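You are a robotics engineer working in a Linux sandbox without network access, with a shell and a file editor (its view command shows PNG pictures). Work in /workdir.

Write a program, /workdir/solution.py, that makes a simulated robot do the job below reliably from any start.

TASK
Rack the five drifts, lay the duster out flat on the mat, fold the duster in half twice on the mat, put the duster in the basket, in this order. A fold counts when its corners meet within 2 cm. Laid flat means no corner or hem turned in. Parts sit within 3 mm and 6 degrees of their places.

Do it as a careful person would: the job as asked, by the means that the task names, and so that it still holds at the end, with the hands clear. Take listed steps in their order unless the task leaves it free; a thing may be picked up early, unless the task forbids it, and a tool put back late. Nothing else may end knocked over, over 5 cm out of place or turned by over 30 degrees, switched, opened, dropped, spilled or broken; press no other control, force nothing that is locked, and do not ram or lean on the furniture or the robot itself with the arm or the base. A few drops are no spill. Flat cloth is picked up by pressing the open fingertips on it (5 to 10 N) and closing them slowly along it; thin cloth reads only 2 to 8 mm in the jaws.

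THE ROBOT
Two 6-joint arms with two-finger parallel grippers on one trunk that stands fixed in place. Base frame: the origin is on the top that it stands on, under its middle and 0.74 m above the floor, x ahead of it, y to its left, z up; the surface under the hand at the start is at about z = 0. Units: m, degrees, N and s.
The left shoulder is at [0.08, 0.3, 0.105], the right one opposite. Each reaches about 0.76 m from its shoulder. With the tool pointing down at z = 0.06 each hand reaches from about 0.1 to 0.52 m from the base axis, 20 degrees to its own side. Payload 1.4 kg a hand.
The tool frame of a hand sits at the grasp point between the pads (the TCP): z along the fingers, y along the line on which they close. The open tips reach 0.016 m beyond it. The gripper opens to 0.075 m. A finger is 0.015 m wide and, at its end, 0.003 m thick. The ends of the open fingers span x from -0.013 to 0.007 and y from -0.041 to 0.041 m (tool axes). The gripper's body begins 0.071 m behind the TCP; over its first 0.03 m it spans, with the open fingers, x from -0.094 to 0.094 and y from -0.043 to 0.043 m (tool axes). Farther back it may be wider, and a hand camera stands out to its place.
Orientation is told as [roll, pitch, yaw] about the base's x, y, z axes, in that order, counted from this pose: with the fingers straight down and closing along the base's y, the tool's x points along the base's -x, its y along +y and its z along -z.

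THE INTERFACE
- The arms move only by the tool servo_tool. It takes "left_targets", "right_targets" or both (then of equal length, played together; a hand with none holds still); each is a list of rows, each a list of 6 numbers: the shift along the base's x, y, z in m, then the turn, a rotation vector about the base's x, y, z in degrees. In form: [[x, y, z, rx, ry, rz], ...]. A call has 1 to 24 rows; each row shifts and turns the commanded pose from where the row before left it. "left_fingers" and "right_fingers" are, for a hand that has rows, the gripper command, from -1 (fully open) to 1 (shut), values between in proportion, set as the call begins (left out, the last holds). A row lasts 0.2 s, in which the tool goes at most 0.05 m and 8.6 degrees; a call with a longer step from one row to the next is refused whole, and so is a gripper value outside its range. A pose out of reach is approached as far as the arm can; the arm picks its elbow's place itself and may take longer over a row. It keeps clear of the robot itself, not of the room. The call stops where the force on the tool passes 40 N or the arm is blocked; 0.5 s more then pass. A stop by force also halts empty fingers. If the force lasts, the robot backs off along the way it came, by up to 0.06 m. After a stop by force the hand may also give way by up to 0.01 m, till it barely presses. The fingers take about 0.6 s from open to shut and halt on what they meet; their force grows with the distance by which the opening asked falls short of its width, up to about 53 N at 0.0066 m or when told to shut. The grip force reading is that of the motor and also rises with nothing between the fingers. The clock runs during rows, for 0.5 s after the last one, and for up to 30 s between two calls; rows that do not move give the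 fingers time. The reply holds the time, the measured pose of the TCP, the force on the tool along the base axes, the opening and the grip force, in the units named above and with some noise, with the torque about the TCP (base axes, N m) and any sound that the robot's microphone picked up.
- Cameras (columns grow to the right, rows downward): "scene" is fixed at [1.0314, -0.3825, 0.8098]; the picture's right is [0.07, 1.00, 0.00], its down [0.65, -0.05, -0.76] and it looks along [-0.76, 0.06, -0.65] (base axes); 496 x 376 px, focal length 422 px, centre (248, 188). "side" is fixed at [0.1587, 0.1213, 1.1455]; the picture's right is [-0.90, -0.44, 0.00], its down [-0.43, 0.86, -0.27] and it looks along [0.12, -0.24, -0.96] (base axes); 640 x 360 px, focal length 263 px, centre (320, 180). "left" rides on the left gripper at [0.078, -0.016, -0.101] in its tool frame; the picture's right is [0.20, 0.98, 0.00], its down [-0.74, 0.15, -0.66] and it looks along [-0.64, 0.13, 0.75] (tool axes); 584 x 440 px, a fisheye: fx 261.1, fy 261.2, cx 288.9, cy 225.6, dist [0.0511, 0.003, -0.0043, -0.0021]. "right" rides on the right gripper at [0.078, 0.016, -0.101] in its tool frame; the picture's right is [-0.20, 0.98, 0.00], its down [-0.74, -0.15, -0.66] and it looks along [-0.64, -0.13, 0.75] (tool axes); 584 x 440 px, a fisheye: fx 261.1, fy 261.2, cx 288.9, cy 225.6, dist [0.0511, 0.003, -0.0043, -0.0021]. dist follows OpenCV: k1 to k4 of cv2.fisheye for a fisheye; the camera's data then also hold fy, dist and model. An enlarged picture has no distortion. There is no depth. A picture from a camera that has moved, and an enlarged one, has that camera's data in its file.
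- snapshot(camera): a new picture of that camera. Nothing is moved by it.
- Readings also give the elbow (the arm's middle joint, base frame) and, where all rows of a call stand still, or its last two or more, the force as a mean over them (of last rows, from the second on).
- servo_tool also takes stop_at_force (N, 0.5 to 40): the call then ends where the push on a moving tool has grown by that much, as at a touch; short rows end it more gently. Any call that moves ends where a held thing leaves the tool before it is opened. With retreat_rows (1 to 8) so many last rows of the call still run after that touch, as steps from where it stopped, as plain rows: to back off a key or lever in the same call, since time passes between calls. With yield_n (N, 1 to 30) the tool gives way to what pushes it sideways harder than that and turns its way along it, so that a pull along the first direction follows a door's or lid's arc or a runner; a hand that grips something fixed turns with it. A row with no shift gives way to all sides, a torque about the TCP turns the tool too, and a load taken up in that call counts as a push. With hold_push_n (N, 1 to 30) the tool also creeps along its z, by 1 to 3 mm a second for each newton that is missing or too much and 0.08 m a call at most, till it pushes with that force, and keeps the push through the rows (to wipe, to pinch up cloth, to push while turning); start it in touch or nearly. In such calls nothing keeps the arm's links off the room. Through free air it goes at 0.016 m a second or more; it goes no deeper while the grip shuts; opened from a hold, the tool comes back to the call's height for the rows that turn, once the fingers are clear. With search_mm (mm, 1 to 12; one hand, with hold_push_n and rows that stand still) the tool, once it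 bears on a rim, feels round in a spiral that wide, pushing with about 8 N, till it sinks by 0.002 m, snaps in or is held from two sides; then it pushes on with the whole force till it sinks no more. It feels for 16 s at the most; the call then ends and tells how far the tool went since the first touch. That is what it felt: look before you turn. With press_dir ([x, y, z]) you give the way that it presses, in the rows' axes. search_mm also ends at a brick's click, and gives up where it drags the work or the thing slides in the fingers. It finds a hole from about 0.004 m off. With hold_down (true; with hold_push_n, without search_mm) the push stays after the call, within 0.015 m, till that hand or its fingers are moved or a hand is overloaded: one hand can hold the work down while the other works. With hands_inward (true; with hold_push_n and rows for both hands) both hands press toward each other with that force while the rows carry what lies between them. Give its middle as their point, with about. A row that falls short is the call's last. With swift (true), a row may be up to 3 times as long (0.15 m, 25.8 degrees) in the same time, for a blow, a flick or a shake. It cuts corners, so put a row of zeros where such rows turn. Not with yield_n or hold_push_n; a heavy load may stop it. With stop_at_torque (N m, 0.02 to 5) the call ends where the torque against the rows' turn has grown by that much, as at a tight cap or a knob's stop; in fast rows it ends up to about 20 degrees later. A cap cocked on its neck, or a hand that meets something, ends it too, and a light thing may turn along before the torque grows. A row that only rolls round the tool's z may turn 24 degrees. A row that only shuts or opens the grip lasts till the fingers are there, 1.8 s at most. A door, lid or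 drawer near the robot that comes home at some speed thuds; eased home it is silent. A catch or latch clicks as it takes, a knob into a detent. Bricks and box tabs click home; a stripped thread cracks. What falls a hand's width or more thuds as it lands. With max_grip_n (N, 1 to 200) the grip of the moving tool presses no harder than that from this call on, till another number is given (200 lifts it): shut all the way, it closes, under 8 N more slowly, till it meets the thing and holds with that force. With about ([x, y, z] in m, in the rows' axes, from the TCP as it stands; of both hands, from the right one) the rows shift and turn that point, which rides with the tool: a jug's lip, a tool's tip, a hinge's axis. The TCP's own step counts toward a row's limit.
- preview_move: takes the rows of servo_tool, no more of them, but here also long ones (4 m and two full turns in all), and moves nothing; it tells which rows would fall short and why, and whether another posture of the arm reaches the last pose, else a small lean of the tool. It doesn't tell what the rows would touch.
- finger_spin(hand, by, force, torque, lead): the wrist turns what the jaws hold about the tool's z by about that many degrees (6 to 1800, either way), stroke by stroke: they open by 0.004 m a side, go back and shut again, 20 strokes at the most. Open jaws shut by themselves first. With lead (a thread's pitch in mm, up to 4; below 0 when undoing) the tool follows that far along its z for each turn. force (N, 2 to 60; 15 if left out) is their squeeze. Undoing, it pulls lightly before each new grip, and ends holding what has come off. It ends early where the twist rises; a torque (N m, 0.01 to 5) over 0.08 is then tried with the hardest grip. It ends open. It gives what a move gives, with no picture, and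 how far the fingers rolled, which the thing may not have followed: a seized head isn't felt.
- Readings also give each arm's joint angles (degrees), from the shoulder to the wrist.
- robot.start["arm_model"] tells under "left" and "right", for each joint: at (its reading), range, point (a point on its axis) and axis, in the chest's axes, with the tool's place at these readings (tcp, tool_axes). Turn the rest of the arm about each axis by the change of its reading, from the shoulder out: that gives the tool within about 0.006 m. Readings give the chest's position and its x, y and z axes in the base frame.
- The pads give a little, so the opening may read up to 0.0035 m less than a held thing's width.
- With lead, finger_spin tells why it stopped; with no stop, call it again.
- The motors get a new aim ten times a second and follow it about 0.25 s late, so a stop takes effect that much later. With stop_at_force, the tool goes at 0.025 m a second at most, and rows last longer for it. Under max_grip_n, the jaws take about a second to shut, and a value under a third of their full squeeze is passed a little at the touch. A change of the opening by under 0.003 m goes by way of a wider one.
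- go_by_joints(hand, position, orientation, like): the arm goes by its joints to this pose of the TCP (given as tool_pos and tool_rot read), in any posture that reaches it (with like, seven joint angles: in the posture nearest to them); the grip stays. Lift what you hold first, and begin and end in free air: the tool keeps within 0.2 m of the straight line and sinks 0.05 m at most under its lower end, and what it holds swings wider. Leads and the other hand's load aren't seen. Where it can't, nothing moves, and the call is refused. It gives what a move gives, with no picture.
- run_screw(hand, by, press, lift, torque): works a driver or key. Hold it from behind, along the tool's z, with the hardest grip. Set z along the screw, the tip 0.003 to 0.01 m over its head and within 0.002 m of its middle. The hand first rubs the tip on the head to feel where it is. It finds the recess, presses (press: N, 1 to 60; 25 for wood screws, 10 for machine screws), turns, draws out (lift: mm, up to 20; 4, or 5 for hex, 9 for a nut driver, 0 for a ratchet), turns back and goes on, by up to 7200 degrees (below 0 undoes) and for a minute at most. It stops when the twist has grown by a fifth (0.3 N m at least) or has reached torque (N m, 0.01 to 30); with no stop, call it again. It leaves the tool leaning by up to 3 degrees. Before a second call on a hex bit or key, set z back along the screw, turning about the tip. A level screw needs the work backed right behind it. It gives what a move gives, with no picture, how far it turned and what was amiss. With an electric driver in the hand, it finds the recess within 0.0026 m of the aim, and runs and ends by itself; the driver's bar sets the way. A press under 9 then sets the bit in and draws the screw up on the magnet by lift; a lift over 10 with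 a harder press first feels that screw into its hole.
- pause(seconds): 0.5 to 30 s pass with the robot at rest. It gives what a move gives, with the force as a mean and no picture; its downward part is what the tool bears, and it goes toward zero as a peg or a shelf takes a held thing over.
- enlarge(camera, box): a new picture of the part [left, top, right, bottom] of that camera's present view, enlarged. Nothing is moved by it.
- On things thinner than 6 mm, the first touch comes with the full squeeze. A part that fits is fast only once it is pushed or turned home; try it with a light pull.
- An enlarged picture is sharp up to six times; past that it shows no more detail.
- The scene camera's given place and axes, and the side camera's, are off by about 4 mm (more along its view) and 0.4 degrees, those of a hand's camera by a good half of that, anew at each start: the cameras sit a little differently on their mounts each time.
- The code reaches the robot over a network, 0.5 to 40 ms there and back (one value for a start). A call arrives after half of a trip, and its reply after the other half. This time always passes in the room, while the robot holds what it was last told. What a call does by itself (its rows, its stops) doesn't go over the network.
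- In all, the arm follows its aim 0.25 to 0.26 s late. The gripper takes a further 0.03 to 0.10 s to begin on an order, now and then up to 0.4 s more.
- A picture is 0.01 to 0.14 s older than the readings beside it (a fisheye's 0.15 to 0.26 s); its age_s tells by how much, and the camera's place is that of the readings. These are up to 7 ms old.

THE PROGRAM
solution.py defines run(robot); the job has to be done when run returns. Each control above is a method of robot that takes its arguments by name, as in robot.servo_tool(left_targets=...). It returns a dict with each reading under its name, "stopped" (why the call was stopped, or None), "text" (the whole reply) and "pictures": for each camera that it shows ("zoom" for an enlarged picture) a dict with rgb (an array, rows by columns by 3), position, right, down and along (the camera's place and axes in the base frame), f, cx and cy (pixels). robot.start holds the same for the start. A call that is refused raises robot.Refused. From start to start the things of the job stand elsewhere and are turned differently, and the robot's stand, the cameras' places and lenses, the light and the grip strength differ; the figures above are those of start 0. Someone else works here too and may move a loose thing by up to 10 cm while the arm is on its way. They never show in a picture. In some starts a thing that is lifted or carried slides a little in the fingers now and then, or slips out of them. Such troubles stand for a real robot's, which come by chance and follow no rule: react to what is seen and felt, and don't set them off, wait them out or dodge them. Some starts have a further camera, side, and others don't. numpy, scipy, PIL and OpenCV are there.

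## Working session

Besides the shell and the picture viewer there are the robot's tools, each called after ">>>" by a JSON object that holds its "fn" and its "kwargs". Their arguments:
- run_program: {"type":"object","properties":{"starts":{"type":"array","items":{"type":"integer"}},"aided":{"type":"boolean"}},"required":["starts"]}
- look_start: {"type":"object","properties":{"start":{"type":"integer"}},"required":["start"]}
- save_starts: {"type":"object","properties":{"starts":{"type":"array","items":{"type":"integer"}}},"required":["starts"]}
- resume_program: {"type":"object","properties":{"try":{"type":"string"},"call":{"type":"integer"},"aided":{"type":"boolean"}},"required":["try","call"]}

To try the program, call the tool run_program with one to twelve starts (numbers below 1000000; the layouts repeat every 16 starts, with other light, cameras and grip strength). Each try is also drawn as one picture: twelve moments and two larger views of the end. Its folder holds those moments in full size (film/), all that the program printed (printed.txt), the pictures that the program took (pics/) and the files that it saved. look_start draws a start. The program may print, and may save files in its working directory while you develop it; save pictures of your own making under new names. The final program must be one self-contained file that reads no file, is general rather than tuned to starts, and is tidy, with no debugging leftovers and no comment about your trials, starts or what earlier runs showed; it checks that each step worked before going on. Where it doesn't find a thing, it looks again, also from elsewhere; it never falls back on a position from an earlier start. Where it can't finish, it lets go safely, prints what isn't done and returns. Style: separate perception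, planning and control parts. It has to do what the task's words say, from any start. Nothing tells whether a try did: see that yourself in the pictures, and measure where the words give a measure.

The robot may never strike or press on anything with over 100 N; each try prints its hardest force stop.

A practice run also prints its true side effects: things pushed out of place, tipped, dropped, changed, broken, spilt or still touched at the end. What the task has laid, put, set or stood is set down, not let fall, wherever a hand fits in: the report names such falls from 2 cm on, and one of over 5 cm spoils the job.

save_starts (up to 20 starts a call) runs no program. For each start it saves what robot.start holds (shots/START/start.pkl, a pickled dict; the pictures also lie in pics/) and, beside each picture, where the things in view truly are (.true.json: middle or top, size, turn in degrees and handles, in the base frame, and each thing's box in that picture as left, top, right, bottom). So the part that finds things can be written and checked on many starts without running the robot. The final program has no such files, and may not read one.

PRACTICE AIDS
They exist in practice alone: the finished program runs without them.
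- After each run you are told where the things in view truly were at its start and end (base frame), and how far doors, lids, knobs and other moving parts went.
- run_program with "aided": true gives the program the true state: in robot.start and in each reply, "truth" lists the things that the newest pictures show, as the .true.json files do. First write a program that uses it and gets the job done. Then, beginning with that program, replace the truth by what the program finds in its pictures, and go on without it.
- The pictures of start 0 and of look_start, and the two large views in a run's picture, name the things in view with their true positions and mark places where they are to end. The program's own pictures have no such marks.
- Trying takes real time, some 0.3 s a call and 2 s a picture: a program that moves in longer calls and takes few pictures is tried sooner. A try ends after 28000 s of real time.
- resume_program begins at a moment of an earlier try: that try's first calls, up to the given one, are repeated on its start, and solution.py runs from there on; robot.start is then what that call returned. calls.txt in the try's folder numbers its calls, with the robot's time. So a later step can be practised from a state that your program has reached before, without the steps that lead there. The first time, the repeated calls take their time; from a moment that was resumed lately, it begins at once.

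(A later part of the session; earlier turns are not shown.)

```bash
cd /workdir; wc -l src/*.py
```

```text
   240 src/10_geometry.py
   154 src/20_views.py
   240 src/30_mat.py
   206 src/40_drifts.py
   216 src/45_duster.py
   136 src/60_paths.py
   105 src/62_drift_plans.py
   279 src/64_cloth_plans.py
   195 src/70_control.py
   162 src/80_racking.py
   295 src/82_duster.py
    21 src/90_run.py
  2249 total
```

```bash
cd /workdir; cat src/82_duster.py src/90_run.py
```

```text
# ======================================================================================
# The job: the duster
# ======================================================================================

PINCH_PUSH = {"hold_push_n": 8, "press_dir": [0, 0, -1]}
PAT_PUSH = {"hold_push_n": 6, "press_dir": [0, 0, -1]}
STROKE_STOOP = {RIGHT: 0.7, LEFT: 1.7}
WRIST_WINDUP = 0.017
FOUR_LAYERS = 0.0025
CARRY = 0.14
MOST_ATTEMPTS, MOST_MOVES, MOST_LAYINGS = 8, 24, 5


class Dusting:
    """Lays the duster flat on the mat, folds it twice and puts it in the basket."""

    def __init__(self, rig, mat, rack):
        self.rig, self.mat, self.rack = rig, mat, rack
        self.random = np.random.default_rng(0)
        self.views, self.basket = [], None
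        self.holding, self.history = set(), ["start"]

    def run(self):
        for _ in range(MOST_ATTEMPTS):
            try:
                self.fold_again(self.fold(self.flatten()))
                self.stow(self.take_up())
                return
            except Mishap as mishap:
                self.recover_from(mishap)
        raise GiveUp("the duster would not stay folded")

    def recover_from(self, mishap):
        print(f"The duster: {mishap}.")
        self.free_hands()

    # ---------------------------------------------------------------- looking

    def glance(self, level=CLOTH_LEVEL, reach=0.25):
        """The duster's outline as the cameras show it from where they are, or None."""
        middle = at_height(self.mat.frame.centre + [0.04, reach - 0.25], 0.0)
        self.views = [self.rig.look_closer(camera, middle, reach) for camera in self.rig.fixed]
        self.views += [self.rig.look(hand) for hand in HANDS if self.rig.pose(hand).at(TIP)[2] > 0.06]
        return find_duster(self.views, self.mat, self.rack, level)

    def outline(self, level=CLOTH_LEVEL):
        return need(self.glance(level), "it was lost from sight")

    def survey(self, level=CLOTH_LEVEL):
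        """Finds the basket and the duster's outline, with both hands out of the way."""
        rig = self.rig
        for left, right, reach in ((lookout(LEFT, self.mat), lookout(RIGHT, self.mat), 0.25),
                                   (overlooking(LEFT, 20), overlooking(RIGHT, 35), 0.42),
                                   (lookout(LEFT, self.mat), overlooking(RIGHT, -30), 0.42)):
            rig.withdraw({LEFT: left, RIGHT: right})
            outline = self.glance(level, reach)
            self.basket = find_basket(self.views + list(map(rig.look, rig.fixed)), self.mat)
            if self.basket and outline and outline.tips and (reach > 0.25 or self.mat.beyond(outline.middle) < 0):
                return outline
        raise GiveUp("the duster was not found" if self.basket else "the basket was not found")

    def check_unmoved(self, outline):
        view = self.rig.look_closer(next(iter(self.rig.fixed)), at_height(outline.middle, 0.0), 0.28)
        need(not has_moved(self.views[0], view, self.mat), "it is not where it was")

    # ---------------------------------------------------------------- handling

    def holds(self, hand):
        return 0.0004 < self.rig.opening(hand) < 0.02

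    def hover_over(self, poses, opening):
        need(self.rig.travel({hand: within_reach(hand, pose.moved(0.045 * UP)) for hand, pose in poses.items()}, opening), "the way was blocked")
        for hand in poses:
            self.rig.look(hand)

    def touch_down(self, poses, opening=None):
        self.rig.line(shifted(poses, 0.015 * UP), opening=opening)
        self.rig.settle(shifted(poses, 0.013 * UP), within=0.003, tries=2)
        need(self.rig.line(shifted(poses, -0.004 * UP), speed=CREEP, free=False), "the hand did not get down to it")

    def shut_on_cloth(self, hands):
        """Presses the open fingertips down and shuts them along the cloth."""
        self.rig.hold(hands, rows=5, **PINCH_PUSH)
        self.rig.hold(hands, rows=6, opening=0.0, **PINCH_PUSH)
        self.holding.update(hands)
        self.lift(hands, 0.025, opening=0.0)

    def lift(self, hands, height, opening=None):
        goals = {hand: self.rig.pose(hand).moved(height * UP) for hand in hands}
        self.rig.line(goals, opening=opening)
        self.rig.settle(goals, within=0.012, tries=2)

    def centre_on_line(self, poses):
        """Sets the open fingertips down anew until a line of the check runs midway between them."""
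        rig = self.rig
        for _ in range(4):
            offsets = {hand: line_offset(rig.look_closer(hand, rig.pose(hand).at(TIP), 0.05), rig.pose(hand), rig.opening(hand))
                       for hand in poses}
            poses = {hand: pose.moved(offsets[hand] * pose.axes[:, 1]) for hand, pose in poses.items() if abs(offsets[hand]) > 0.002}
            if not poses:
                return
            self.touch_down(poses)

    def pinch(self, grips, outline, on_line=False):
        """Takes hold of the cloth; a hand that misses tries once more, a little farther in."""
        self.hover_over({hand: grip.pose for hand, grip in grips.items()}, JAW_SPAN)
        self.check_unmoved(outline)
        for deeper in (0.0, 0.007):
            poses = {hand: grip.pose.moved(at_height(deeper * grip.tip.inward, 0.0)) for hand, grip in grips.items()}
            self.touch_down(poses, {hand: grips[hand].opening + deeper for hand in poses})
            if on_line:
                self.centre_on_line(poses)
            self.shut_on_cloth(poses)
            grips = {hand: grip for hand, grip in grips.items() if not self.holds(hand)}
            if not grips:
                return
        raise Mishap("the fingers missed it")

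    def carry(self, *stretches):
        for stations in stretches:
            need(self.rig.line(*stations, speed=CARRY, opening=0.0), "the move was cut short")
            need(all(map(self.holds, self.holding)), "it slipped out of the fingers")

    def release(self, hands, opening=0.05):
        """Opens the fingers just above the cloth and draws them back."""
        rig = self.rig
        poses = {hand: rig.pose(hand) for hand in hands}
        rig.hold(poses, rows=2, opening={hand: min(opening, 0.016 / (abs(pose.axes[2, 1]) + 1e-3)) for hand, pose in poses.items()})
        back = {hand: pose.moved(0.01 * UP - 0.025 * pose.axes[:, 2]) for hand, pose in poses.items()}
        rig.line(back, shifted(back, 0.03 * UP), speed=2 * CREEP)
        self.holding -= set(poses)

    def free_hands(self):
        """Lowers whatever the hands still hold onto the mat and opens them."""
        rig = self.rig
        self.holding = set(filter(self.holds, self.holding))
        tips = {hand: rig.pose(hand).at(TIP) for hand in self.holding}
        if not tips:
            return
        middle = np.mean(list(tips.values()), axis=0)
        if middle[2] > 0.07 or middle[0] > self.mat.table_rim - 0.05:
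            for hand in set(HANDS) - self.holding:
                rig.travel({hand: lookout(hand, self.mat)}, opening=JAW_SPAN)
            above = shifted({hand: rig.pose(hand) for hand in tips}, max(0.12 - middle[2], 0.0) * UP)
            rig.line(above, shifted(above, at_height(flat_place(self.mat) + [0.03, 0.03] - middle[:2], 0.0)))
        for z, speed in ((0.05, SLOW), (0.025, CREEP)):
            rig.line({hand: set_lower(hand, rig.pose(hand), z) for hand in tips}, speed=speed)
        self.release(tips)

    def touch(self, spots):
        poses = pressing({hand: at_height(spot, CLOTH_LEVEL) for hand, spot in spots.items()}, self.rig.poses())
        self.hover_over(poses, 0.01)
        self.touch_down(poses)

    def pat(self, hand, spot):
        """Flattens what a pinch has raised."""
        self.touch({hand: spot})
        self.rig.hold([hand], rows=6, **PAT_PUSH)
        self.lift([hand], 0.05)

    def bear_down(self, paths):
        """Leads the hands along their paths, a little below the height at which their fingertips have come to rest."""
        levels = {hand: self.rig.pose(hand).at(TIP)[2] for hand in paths}
        paths = {hand: [stooping(hand, pose.moved((levels[hand] - pose.at(TIP)[2]) * UP), STROKE_STOOP[hand]) for pose in path]
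                 for hand, path in paths.items()}
        need(self.rig.move(paths, 2 * CREEP, free=False, onward=True), "the stroke was cut short")
        return {hand: path[-1] for hand, path in paths.items()}

    def stroke(self, starts, ends):
        """Presses shut fingertips on the cloth and draws it along the mat, each hand from its start to its end.

        The soft wrists lag behind; they catch up as the fingers are slowly taken off.
        """
        rig = self.rig
        self.touch(starts)
        goals = pressing({hand: rig.pose(hand).at(TIP) + at_height(ends[hand] - starts[hand], 0.0) for hand in starts}, rig.poses())
        paths = steered({hand: [rig.pose(hand)] * 2 + straight(hand, rig.pose(hand), goal, count=9) for hand, goal in goals.items()}, rig.poses())
        for first, last in ((0, 1), (1, 4), (4, 7), (7, 10)):
            told = self.bear_down({hand: path[first:last + 1] for hand, path in paths.items()})
        rig.move({hand: [pose, stooping(hand, pose.moved(0.005 * UP), -2 * STROKE_STOOP[hand])] for hand, pose in told.items()},
                 CREEP / 5, free=False, onward=True)
        self.lift(starts, 0.05)

    def scoop(self, outline):
        """Takes all the layers at the near creases: one finger stays put and pins them, the other turns them up against it."""
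        rig, pose = self.rig, scooping(outline)
        inward = -unit(pose.axes[:2, 1])
        self.hover_over({RIGHT: pose}, JAW_SPAN)
        self.check_unmoved(outline)
        self.touch_down({RIGHT: pose}, SCOOP_OPENING)
        pin, wound_up = pose.at(TIP)[:2] @ inward + SCOOP_OPENING / 2 + 0.003, False
        for opening in np.linspace(SCOOP_OPENING, 0.0, 8)[1:]:
            if not wound_up:
                rig.hold([RIGHT], rows=5, **PINCH_PUSH)
                rig.hold([RIGHT], rows=2, shift=WRIST_WINDUP * inward, **PINCH_PUSH)
            lag = pin - opening / 2 - rig.pose(RIGHT).at(TIP)[:2] @ inward
            wound_up = rig.hold([RIGHT], opening=opening, shift=np.clip(lag, 0.0, 0.012) * inward, **PINCH_PUSH)
        self.holding.add(RIGHT)
        self.lift([RIGHT], 0.025, opening=0.0)
        need(self.holds(RIGHT) and rig.opening(RIGHT) > FOUR_LAYERS, "the fingers missed some of its layers")

    # ---------------------------------------------------------------- the steps

    def let_hang(self):
        """Lets the held hem fall open over the table's rim, provided that enough lies on the table to bear it."""
        self.release([RIGHT])
        self.rig.travel({RIGHT: lookout(RIGHT, self.mat)}, opening=JAW_SPAN)
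        outline = self.glance()
        need(outline and outline.area * np.mean(outline.cells[:, 0] < self.mat.table_rim - 0.12) > 0.11, "too little of it lies on the table")
        self.release([LEFT])

    def flatten(self):
        """Moves the duster until it lies flat on the mat. Returns its outline."""
        history, passed_over = self.history, np.full(2, np.inf)
        for _ in range(MOST_MOVES):
            outline = self.survey()
            if is_spread(outline) and self.mat.beyond(outline.rim).max() < 0.016 + 0.007 * history[-3:].count("back"):
                return outline
            try:
                if is_to_be_drawn_back(outline, history, self.mat):
                    history.append("back")
                    self.stroke(*drawing_back(outline, self.mat))
                    continue
                move = (next_laying(outline, history, self.mat)
                        or drawing_out(tip_to_draw(outline, passed_over, self.mat, self.basket, self.random), self.mat))
                history.append(move.kind)
                passed_over = move.grips[min(move.grips)].spot
                self.pinch(move.grips, outline)
                self.carry(*move.stretches)
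                passed_over = self.rig.pose(min(move.grips)).at(TIP)[:2]
                if passed_over[0] > self.mat.table_rim:
                    self.let_hang()
                else:
                    self.release(move.grips)
            except Mishap as mishap:
                self.recover_from(mishap)
        raise GiveUp("the duster would not lie flat")

    def fold(self, flat):
        """Folds the flat duster in half; the right hand keeps its hold on the crease. Returns the left open corner."""
        move = need(first_fold(flat, self.mat), "its middle was not found")
        self.history.append(move.kind)
        self.pinch(move.grips, flat, on_line=True)
        self.carry(*move.stretches)
        self.release([LEFT])
        self.rig.withdraw({LEFT: lookout(LEFT, self.mat)})
        ends = open_corners(self.outline())
        need(ends and all(length(shift) < 0.014 for _, shift in ends), "the first fold is not true")
        upper, shift = ends[1]
        return upper.point + shift / 2

    def fold_again(self, corner):
        """Turns the right half over onto the left one, again and again until their corners meet."""
        self.history.append("second fold")
        aim = corner.copy()
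        for rise in [TURNING_OVER] + [TURNING_BACK] * (MOST_LAYINGS - 1):
            for stations in second_fold(rise, aim):
                self.carry(stations)
                self.rig.look(RIGHT)
                self.rig.settle(stations[-1], within=0.004, tries=1)
            outline = self.outline(FOLDED_LEVEL)
            miss = overshoot(outline, corner)
            if length(miss) < 0.01 and is_quartered(outline, 45):
                break
            aim -= np.clip(0.55 * miss, -0.025, 0.025)
        self.release([RIGHT], 0.02)
        self.pat(RIGHT, corner - 0.018)

    def take_up(self):
        """Makes sure that the duster is folded true and takes hold of it. Returns its open corner."""
        for _ in range(3):
            outline = self.survey(FOLDED_LEVEL)
            need(is_quartered(outline, 45), "the second fold is not true")
            try:
                self.scoop(outline)
                return outline.outermost(45)
            except Mishap as mishap:
                self.recover_from(mishap)
        raise Mishap("it could not be picked up folded")

    def stow(self, corner):
        """Tows the folded duster, whose open corner is given, into the basket and makes sure that it is still folded."""
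        rig = self.rig
        rig.withdraw({LEFT: overlooking(LEFT, 45)})
        basket = need(find_basket(list(map(rig.look, (*rig.fixed, LEFT))), self.mat), "the basket was lost from sight")
        stations, corner = stowing(rig.pose(RIGHT), corner, basket)
        self.carry(stations)
        self.release([RIGHT], 0.025)
        rig.withdraw({RIGHT: lookout(RIGHT, self.mat)})
        views = (rig.look_closer(camera, at_height(basket.frame.centre, 0.0), 0.17) for camera in (*rig.fixed, RIGHT))
        outlines = filter(None, (find_duster([view], self.mat, self.rack, FOLDED_LEVEL) for view in views))
        need(any(is_quartered(outline, bearing(corner - outline.middle)) and basket.beyond(outline.rim).max() < 0.005 for outline in outlines),
             "it does not lie folded in the basket")


# ======================================================================================
# The job as a whole
# ======================================================================================


def run(robot):
    rig, steps, undone = Rig(robot), [], ["racking the drifts", "folding the duster and putting it in the basket"]
    try:
        rack = search_for(rig, Rack, FOOT[RIGHT] + [0.18, -0.3], 0.24, (-88, -40, -65))
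        steps.append(Racking(rig, rack))
        steps[-1].run()
        undone.pop(0)
        steps.append(Dusting(rig, search_for(rig, Mat, FOOT[RIGHT] + [0.16, 0.05], 0.35, (-47, 0, 30)), rack))
        steps[-1].run()
        print("Done: the drifts are racked and the folded duster lies in the basket.")
    except (GiveUp, Mishap, robot.Refused) as trouble:
        print(f"Not done: {' and '.join(undone)} ({trouble}).")
        for step in steps[-1:]:
            step.free_hands()
```

```bash
cd /workdir; cat src/64_cloth_plans.py
```

```text
# ======================================================================================
# Planning: how to hold and lay the duster
# ======================================================================================

LOOKOUT = {RIGHT: [-47, -40, 112, 79, 74, 105], LEFT: [43, 0, 70, 65, 57, 58]}
STROKE_YAW = {RIGHT: 30.0, LEFT: -10.0}
RELEASE_HEIGHT = 0.012
STROKE_MARGIN, STROKE_SPREAD = 0.038, 0.004
FOOT_SPARE = 0.145
# For the point midway between the hands: x and y from the flat duster's place, z, and the fingers' forward lean.
COURSES = {
    "diagonal": [(0.176, 0.0, 0.245, 0), (0.146, 0.0, 0.2, 0), (0.066, 0.0, 0.15, 0), (-0.054, 0.0, 0.05, 0), (-0.104, 0.0, RELEASE_HEIGHT, 0)],
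    "edge": [(-0.07, -0.005, 0.31, 0), (-0.05, -0.005, 0.28, 0), (0.055, 0.0, 0.21, 0), (0.185, 0.015, 0.07, 0), (0.226, 0.02, 0.03, 0)],
    "hem": [(-0.045, -0.005, 0.28, 0), (-0.025, -0.005, 0.255, 0), (0.07, 0.0, 0.19, 0), (0.185, 0.015, 0.07, 0), (0.218, 0.02, 0.03, 0)],
    "fold": [(0.18, 0.0, 0.19, 0), (0.177, 0.0, 0.155, 0), (0.12, 0.0, 0.122, 10), (0.07, 0.0, 0.085, 20), (0.005, 0.0, 0.04, 30),
             (-0.022, 0.0, RELEASE_HEIGHT, 30)],
}
FOLD_LEAD, FOLD_DEPTH, FOLD_OPENING = {RIGHT: -0.0035, LEFT: -0.001}, {RIGHT: 0.004, LEFT: 0.014}, 0.046
# For the right fingertips in the second fold: x and y from the left open corner, z, their yaw, their lean and its bearing.
TURNING_OVER = [(-0.11, -0.25, 0.09, -53, 0, 0), (-0.06, -0.215, 0.135, -25, 10, 0)]
TURNING_BACK = [(-0.095, -0.06, 0.075, 65, 25, 60), (-0.05, -0.11, 0.13, 30, 15, 30)]
OVERHEAD = [(-0.025, -0.163, 0.153, 5, 15, 0), (-0.012, -0.11, 0.16, 22, 15, 20), (-0.015, -0.06, 0.155, 24, 15, 30)]
LANDING = [(-0.017, -0.044, 0.132, 24, 15, 30)]
LOWERING = [(-0.06, -0.042, 0.115, 48, 20, 50), (-0.1, -0.04, 0.078, 70, 25, 60), (-0.124, -0.035, 0.018, 90, 30, 30)]
SCOOP_OPENING, SCOOP_DEPTH = 0.068, 0.058


def lookout(hand, mat):
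    """A pose from which the hand's camera overlooks the mat."""
    aside = mat.frame.centre[1] - FOOT[RIGHT][1] + 0.02 if hand == LEFT else 0.0
    return tool_pose(hand, LOOKOUT[hand]).moved(np.array([0.0, aside, 0.0]))


def flat_place(mat):
    """Where the duster is to lie flat: at the mat's far edge, ahead of the right arm's foot."""
    play = (mat.size - DUSTER_SIDE) / 2 - [0.0, 0.002]
    return np.clip(FOOT[RIGHT] + [1.0, 0.02], mat.frame.centre - play, mat.frame.centre + play)


class Grip(NamedTuple):
    """How a hand pinches the cloth at a tip of its outline."""
    tip: Tip
    pose: Pose
    opening: float
    cost: float

    @property
    def yaw(self):
        return bearing(self.pose.axes[:, 1]) - 90

    @property
    def spot(self):
        return self.pose.at(TIP)[:2]


def grip_at(hand, tip, other, aim):
    """The best pinch at a tip: where the arm can, and always at a straight side, the jaws close along the rim.

    `other` is the other hand's pose; `aim` is the yaw that suits the move to come.
    """
    off, lean, _ = box_points(range(0, 360, 10 if tip.cover < 0.5 else 180), range(-20, 41, 5), (0,)).T
    yaw, askew = bearing(tip.inward) + off, np.abs(wrap(off, 180)) / 90
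    spots = tip.point + column(0.022 + 0.009 * askew) * tip.inward
    options = Pose.placing(TIP, at_height(spots, CLOTH_LEVEL + 0.0001 * np.abs(lean)), attitude(yaw, lean))
    cost = (30 * (hardship(hand, options) + hardship(hand, options.moved(0.03 * UP)) + crowding({hand: options, OTHER[hand]: other}))
            + 70 * askew + 0.7 * np.abs(lean) + 0.1 * sideways(hand, options) + 0.3 * np.abs(wrap(yaw - aim)))
    best = cost.argmin()
    return Grip(tip, options.item(best), 0.055 + 0.017 * askew[best], cost[best])


def grips_at(tips, mat, aims):
    """The best pinches of both hands at once, each at its tip."""
    pairs = []
    for first, second in (HANDS, HANDS[::-1]):
        grip = grip_at(first, tips[first], lookout(second, mat).moved(UP), aims[first])
        pairs.append({first: grip, second: grip_at(second, tips[second], grip.pose, aims[second])})
    return min(pairs, key=cost_of)


def cost_of(grips):
    return sum(grip.cost for grip in grips.values())


def holding_at(hand, xy, z, yaw, lean=0.0, towards=0.0):
    return holding_pose(hand, at_height(xy, z), leaning(lean, towards) @ attitude(yaw))


def set_lower(hand, pose, z):
    """The pose that has the fingertips no higher than z, and the hand upright enough to keep off the table."""
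    lean = np.degrees(np.arccos(np.clip(-pose.axes[2, 2], -1, 1)))
    return holding_pose(hand, np.minimum(pose.at(TIP), [np.inf, np.inf, z]), leaning(min(30 - lean, 0), bearing(pose.axes[:, 2])) @ pose.axes)


class Move(NamedTuple):
    """A way to move the duster: pinches, then stretches of stations, each a pose for every hand that holds."""
    kind: str
    grips: dict
    stretches: list


def tip_to_draw(outline, passed_over, mat, basket, random):
    """The tip that is most likely a corner and can be pinched, unless it is near the point to be passed over."""
    def doubt(tip):
        hindered = (max(0.16 - length(tip.point - FOOT[RIGHT]), 0.0) + max(tip.point[0] - mat.table_rim + 0.03, 0.0)
                    + max(0.045 - abs(basket.beyond(tip.point + 0.022 * tip.inward)), 0.0))
        return (tip.cover - 0.5 * length(tip.point - outline.middle) + 0.02 * random.normal()
                + 0.3 * (length(tip.point - passed_over) < 0.08) + 10 * hindered)

    return min([*outline.tips, Tip(outline.middle, unit(FOOT[RIGHT] - outline.middle))], key=doubt)


def drawing_out(tip, mat):
    """The move that hangs the duster from one tip and trails it across the mat, which draws out the opposite corner."""
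    start, end = mat.frame.centre + [0.15, -0.33], mat.frame.centre + [0.01, 0.17]
    yaw = max(bearing(start - end), arm_bearing(RIGHT, end) - 100)
    grip = grip_at(RIGHT, tip, lookout(LEFT, mat), bearing(tip.inward))
    above = (grip.spot + mat.frame.centre + [0.15, -0.1]) / 2
    up = [(above, 0.25, (wrap(grip.yaw) + yaw) / 2), (start + [0.0, 0.1], 0.42, yaw), (start, 0.45, yaw)]
    down = [(start + share * (end - start), z, yaw) for share, z in ((0.08, 0.37), (0.45, 0.16), (0.85, 0.04), (1.0, RELEASE_HEIGHT))]
    return Move("tip", {RIGHT: grip}, [[{RIGHT: holding_at(RIGHT, *station)} for station in way] for way in (up, down)])


def swivel_for(left, right):
    """The turn that brings two points side by side before the robot."""
    return wrap(90 - bearing(left - right))


def laying(kind, grips, span, place):
    """The move that hangs the duster between both hands and trails it onto the mat along the course of its kind."""
    left, right = grips[LEFT].spot, grips[RIGHT].spot
    swivel, middle, apart = swivel_for(left, right), (left + right) / 2, length(left - right)

    def station(centre, z, lean=0.0, share=1.0):
        half = heading(90 - (1 - share) * swivel) * min(span, apart + share * (span - apart)) / 2
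        return {hand: holding_at(hand, centre - MIRROR[hand] * half, z, grip.yaw + share * swivel, lean) for hand, grip in grips.items()}

    top, *rest = np.array(COURSES[kind]) + np.append(place, [0, 0])
    up = [station(middle + share * (top[:2] - middle), rise * top[2], 0.0, share) for share, rise in ((0.2, 0.45), (0.6, 0.85), (1.0, 1.0))]
    return Move(kind, grips, [up, [station(point[:2], *point[2:]) for point in rest]])


def best_grips(pairs, mat):
    """The best pinches at one of these pairs of tips, each given as left, right and an extra cost; or None."""
    options = []
    for left, right, extra in pairs:
        swivel = swivel_for(left.point, right.point)
        if abs(swivel) < 70 and max(left.point[0], right.point[0]) < mat.table_rim - 0.01:
            grips = grips_at({LEFT: left, RIGHT: right}, mat, {LEFT: -60 - swivel, RIGHT: -30 - swivel})
            if cost_of(grips) < 250:
                options.append((cost_of(grips) + extra, grips))
    return min(options, key=lambda option: option[0], default=(0, None))[1]


def span_of(grips):
    return length(grips[LEFT].spot - grips[RIGHT].spot)


def laying_by_diagonal(outline, mat):
    """The move that lays the duster as a triangle, held by two opposite corners, or None."""
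    grips = best_grips([(left, right, 0) for left, right in itertools.permutations(outline.tips, 2)
                        if length(left.point - right.point) > 0.365 and max(left.cover, right.cover) < 0.36], mat)
    return grips and laying("diagonal", grips, min(span_of(grips) + 0.015, 0.385), mat.frame.centre + [0.053, 0.012])


def laying_by_edge(outline, mat):
    """The move that opens a triangle, held by one of its ends and by the upper layer at its apex, or None."""
    apex, pairs = outline.tip_towards(0), []
    crossing = outline.corner_crossing(apex.point, bearing(-apex.inward))
    for end in outline.tips if crossing else []:
        bend, misfit = outline.bend_between(apex, end), length(apex.point - end.point) - DUSTER_SIDE
        if -0.07 < misfit < 0.025 and end.cover < 0.36 and bend < 0.03:
            pair = crossing.corner.deeper(0.032), end
            pairs.append((*sorted(pair, key=lambda tip: -tip.point[1]), 4000 * bend + 2000 * abs(misfit)))
    grips = best_grips(pairs, mat)
    return grips and laying("edge", grips, min(span_of(grips) + 0.003, 0.265), flat_place(mat))


def laying_by_hem(outline, mat):
    """The move that lays an open duster anew, held at both sides just behind its far hem, or None."""
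    left, right = outline.tip_towards(45).point, outline.tip_towards(-45).point
    along = unit(left - right)

    def side_tip(corner, inward):
        behind = corner + (0.04 + max(corner[0] - mat.table_rim + 0.04, 0.0)) * across(along)
        return Tip(outline.nearest_inside(behind, 0.02) - 0.02 * inward, inward)

    grips = best_grips([(side_tip(left, -along), side_tip(right, along), 0)], mat) if 0.22 < length(left - right) < 0.34 else None
    return grips and laying("hem", grips, min(span_of(grips) + 0.003, 0.27), flat_place(mat))


def since(history, *kinds):
    """The moves that came after the last one of these kinds."""
    return list(itertools.takewhile(lambda kind: kind not in kinds, reversed(history)))


def next_laying(outline, history, mat):
    """The move with both hands that opens the duster further after moves of these kinds, or None."""
    if history[-1] == "fold" or outline.area > 0.6 and since(history, "tip", "diagonal", "fold").count("hem") < 3:
        return laying_by_hem(outline, mat)
    if history[-1] == "diagonal":
        return laying_by_edge(outline, mat)
    return laying_by_diagonal(outline, mat)


def is_to_be_drawn_back(outline, history, mat):
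    """Whether the duster hangs over the table's rim, or lies open but not yet on the mat."""
    strokes = since(history, "edge", "hem")
    if outline.area < 0.45 or strokes not in ([], ["back"], ["back", "back"]) or mat.beyond(outline.rim).max() < 0.016:
        return False
    return not strokes or outline.area > 0.95 or outline.rim[:, 0].min() > mat.table_rim - DUSTER_SIDE + 0.015


def pressing(spots, resting):
    """The poses in which these hands press their shut fingertips on the cloth, each at its spot."""
    paths = steered({hand: [holding_pose(hand, spot, attitude(STROKE_YAW[hand]))] for hand, spot in spots.items()}, resting)
    return {hand: path[0] for hand, path in paths.items()}


def drawing_back(outline, mat):
    """Where the hands press on a duster that lies too far out, and where they draw it, which it follows with some lag.

    They keep away from a corner that is turned in and from the right arm's foot, and draw the hem taut between them.
    """
    frame = Frame(outline.middle, outline.yaw())
    low, high = np.percentile(frame.to_local(outline.rim), [5, 95], axis=0)
    frame.centre = frame.to_base([low[0] + DUSTER_SIDE / 2, (low[1] + high[1]) / 2])
    starts, ends = {}, {}
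    for hand in HANDS:
        side = np.array([0.0, -MIRROR[hand]])
        missing = length(outline.rim - frame.to_base(DUSTER_SIDE / 2 * (side - [1.0, 0.0]))).min()
        starts[hand] = outline.nearest_inside(frame.to_base([STROKE_MARGIN - DUSTER_SIDE / 2, 0.0] + np.clip(0.155 - 1.5 * missing, 0.07, 0.135) * side), 0.02)
        ends[hand] = flat_place(mat) + frame.to_local(starts[hand]) + STROKE_SPREAD * side
    ahead, aside = ends[RIGHT] - FOOT[RIGHT]
    short = max(np.sqrt(max(FOOT_SPARE ** 2 - aside ** 2, 0.0)) - ahead, -0.012)
    return starts, {hand: end + [short, 0.0] for hand, end in ends.items()}


def first_fold(outline, mat):
    """The move that lifts a flat duster by the middles of two sides and lays the hanging halves on each other, or None."""
    frame, tips = Frame(outline.middle, outline.yaw()), {}
    for hand in HANDS:
        crossing = outline.crossing_near(frame.to_base([0.0, -MIRROR[hand] * CHECK]), frame.yaw)
        if crossing is None:
            return None
        start, outward = crossing.point + FOLD_LEAD[hand] * crossing.ways[0], -MIRROR[hand] * crossing.ways[1]
        tips[hand] = Tip(start + outline.extent(start, outward) * outward, -outward).deeper(FOLD_DEPTH[hand])
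    grips = {hand: grip._replace(opening=FOLD_OPENING) for hand, grip in grips_at(tips, mat, {LEFT: -90, RIGHT: -90}).items()}
    return laying("fold", grips, span_of(grips) + 0.003, flat_place(mat))


def second_fold(rise, corner):
    """Stretches that turn the right half over like a page, until it hangs above the left open corner, and lay it down from there."""
    return [[{RIGHT: holding_at(RIGHT, corner + [x, y], *rest)} for x, y, *rest in way] for way in (rise + OVERHEAD, LANDING, LOWERING)]


def scooping(outline):
    """The pose in which one right fingertip stands on the mat before the near creases, and the other on the folded duster."""
    yaw = outline.yaw()
    within = Frame(outline.middle, yaw).to_base([0.0, 0.015])
    spot = within - (outline.extent(within, -heading(yaw)) - SCOOP_DEPTH + SCOOP_OPENING / 2) * heading(yaw)
    return within_reach(RIGHT, Pose.placing(TIP, at_height(spot, CLOTH_LEVEL), leaning(4.5, yaw) @ attitude(yaw + 90)))


def stowing(pose, corner, basket):
    """Stations that tow the folded duster, held at this pose, into the basket, and where its open corner then lies.

    The hand keeps low, where the layers stay together, and turns so that the open corner trails behind it.
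    """
    start, entry = pose.at(TIP)[:2], Frame(basket.frame.centre, 75 + wrap(basket.frame.yaw + 15, 90))
    marks = [start, start + 0.1 * heading(125), entry.to_base([-0.09, -0.09]), entry.to_base([0.028, -0.008])]
    trailing, yaw = length(start - corner), bearing(pose.axes[:, 1]) - 90 - bearing(start - corner)
    stations = []
    for point in BPoly(np.array(marks)[:, None], [0, 1])(np.linspace(0, 1, 13)[1:]):
        corner = point + trailing * unit(corner - point)
        z = min(np.interp(basket.beyond(point), [-0.01, 0.12], [0.1, 0.03]), 0.018 + 1.3 * length(point - marks[-1]))
        stations.append({RIGHT: holding_at(RIGHT, point, z, yaw + bearing(point - corner))})
    return stations, corner
```

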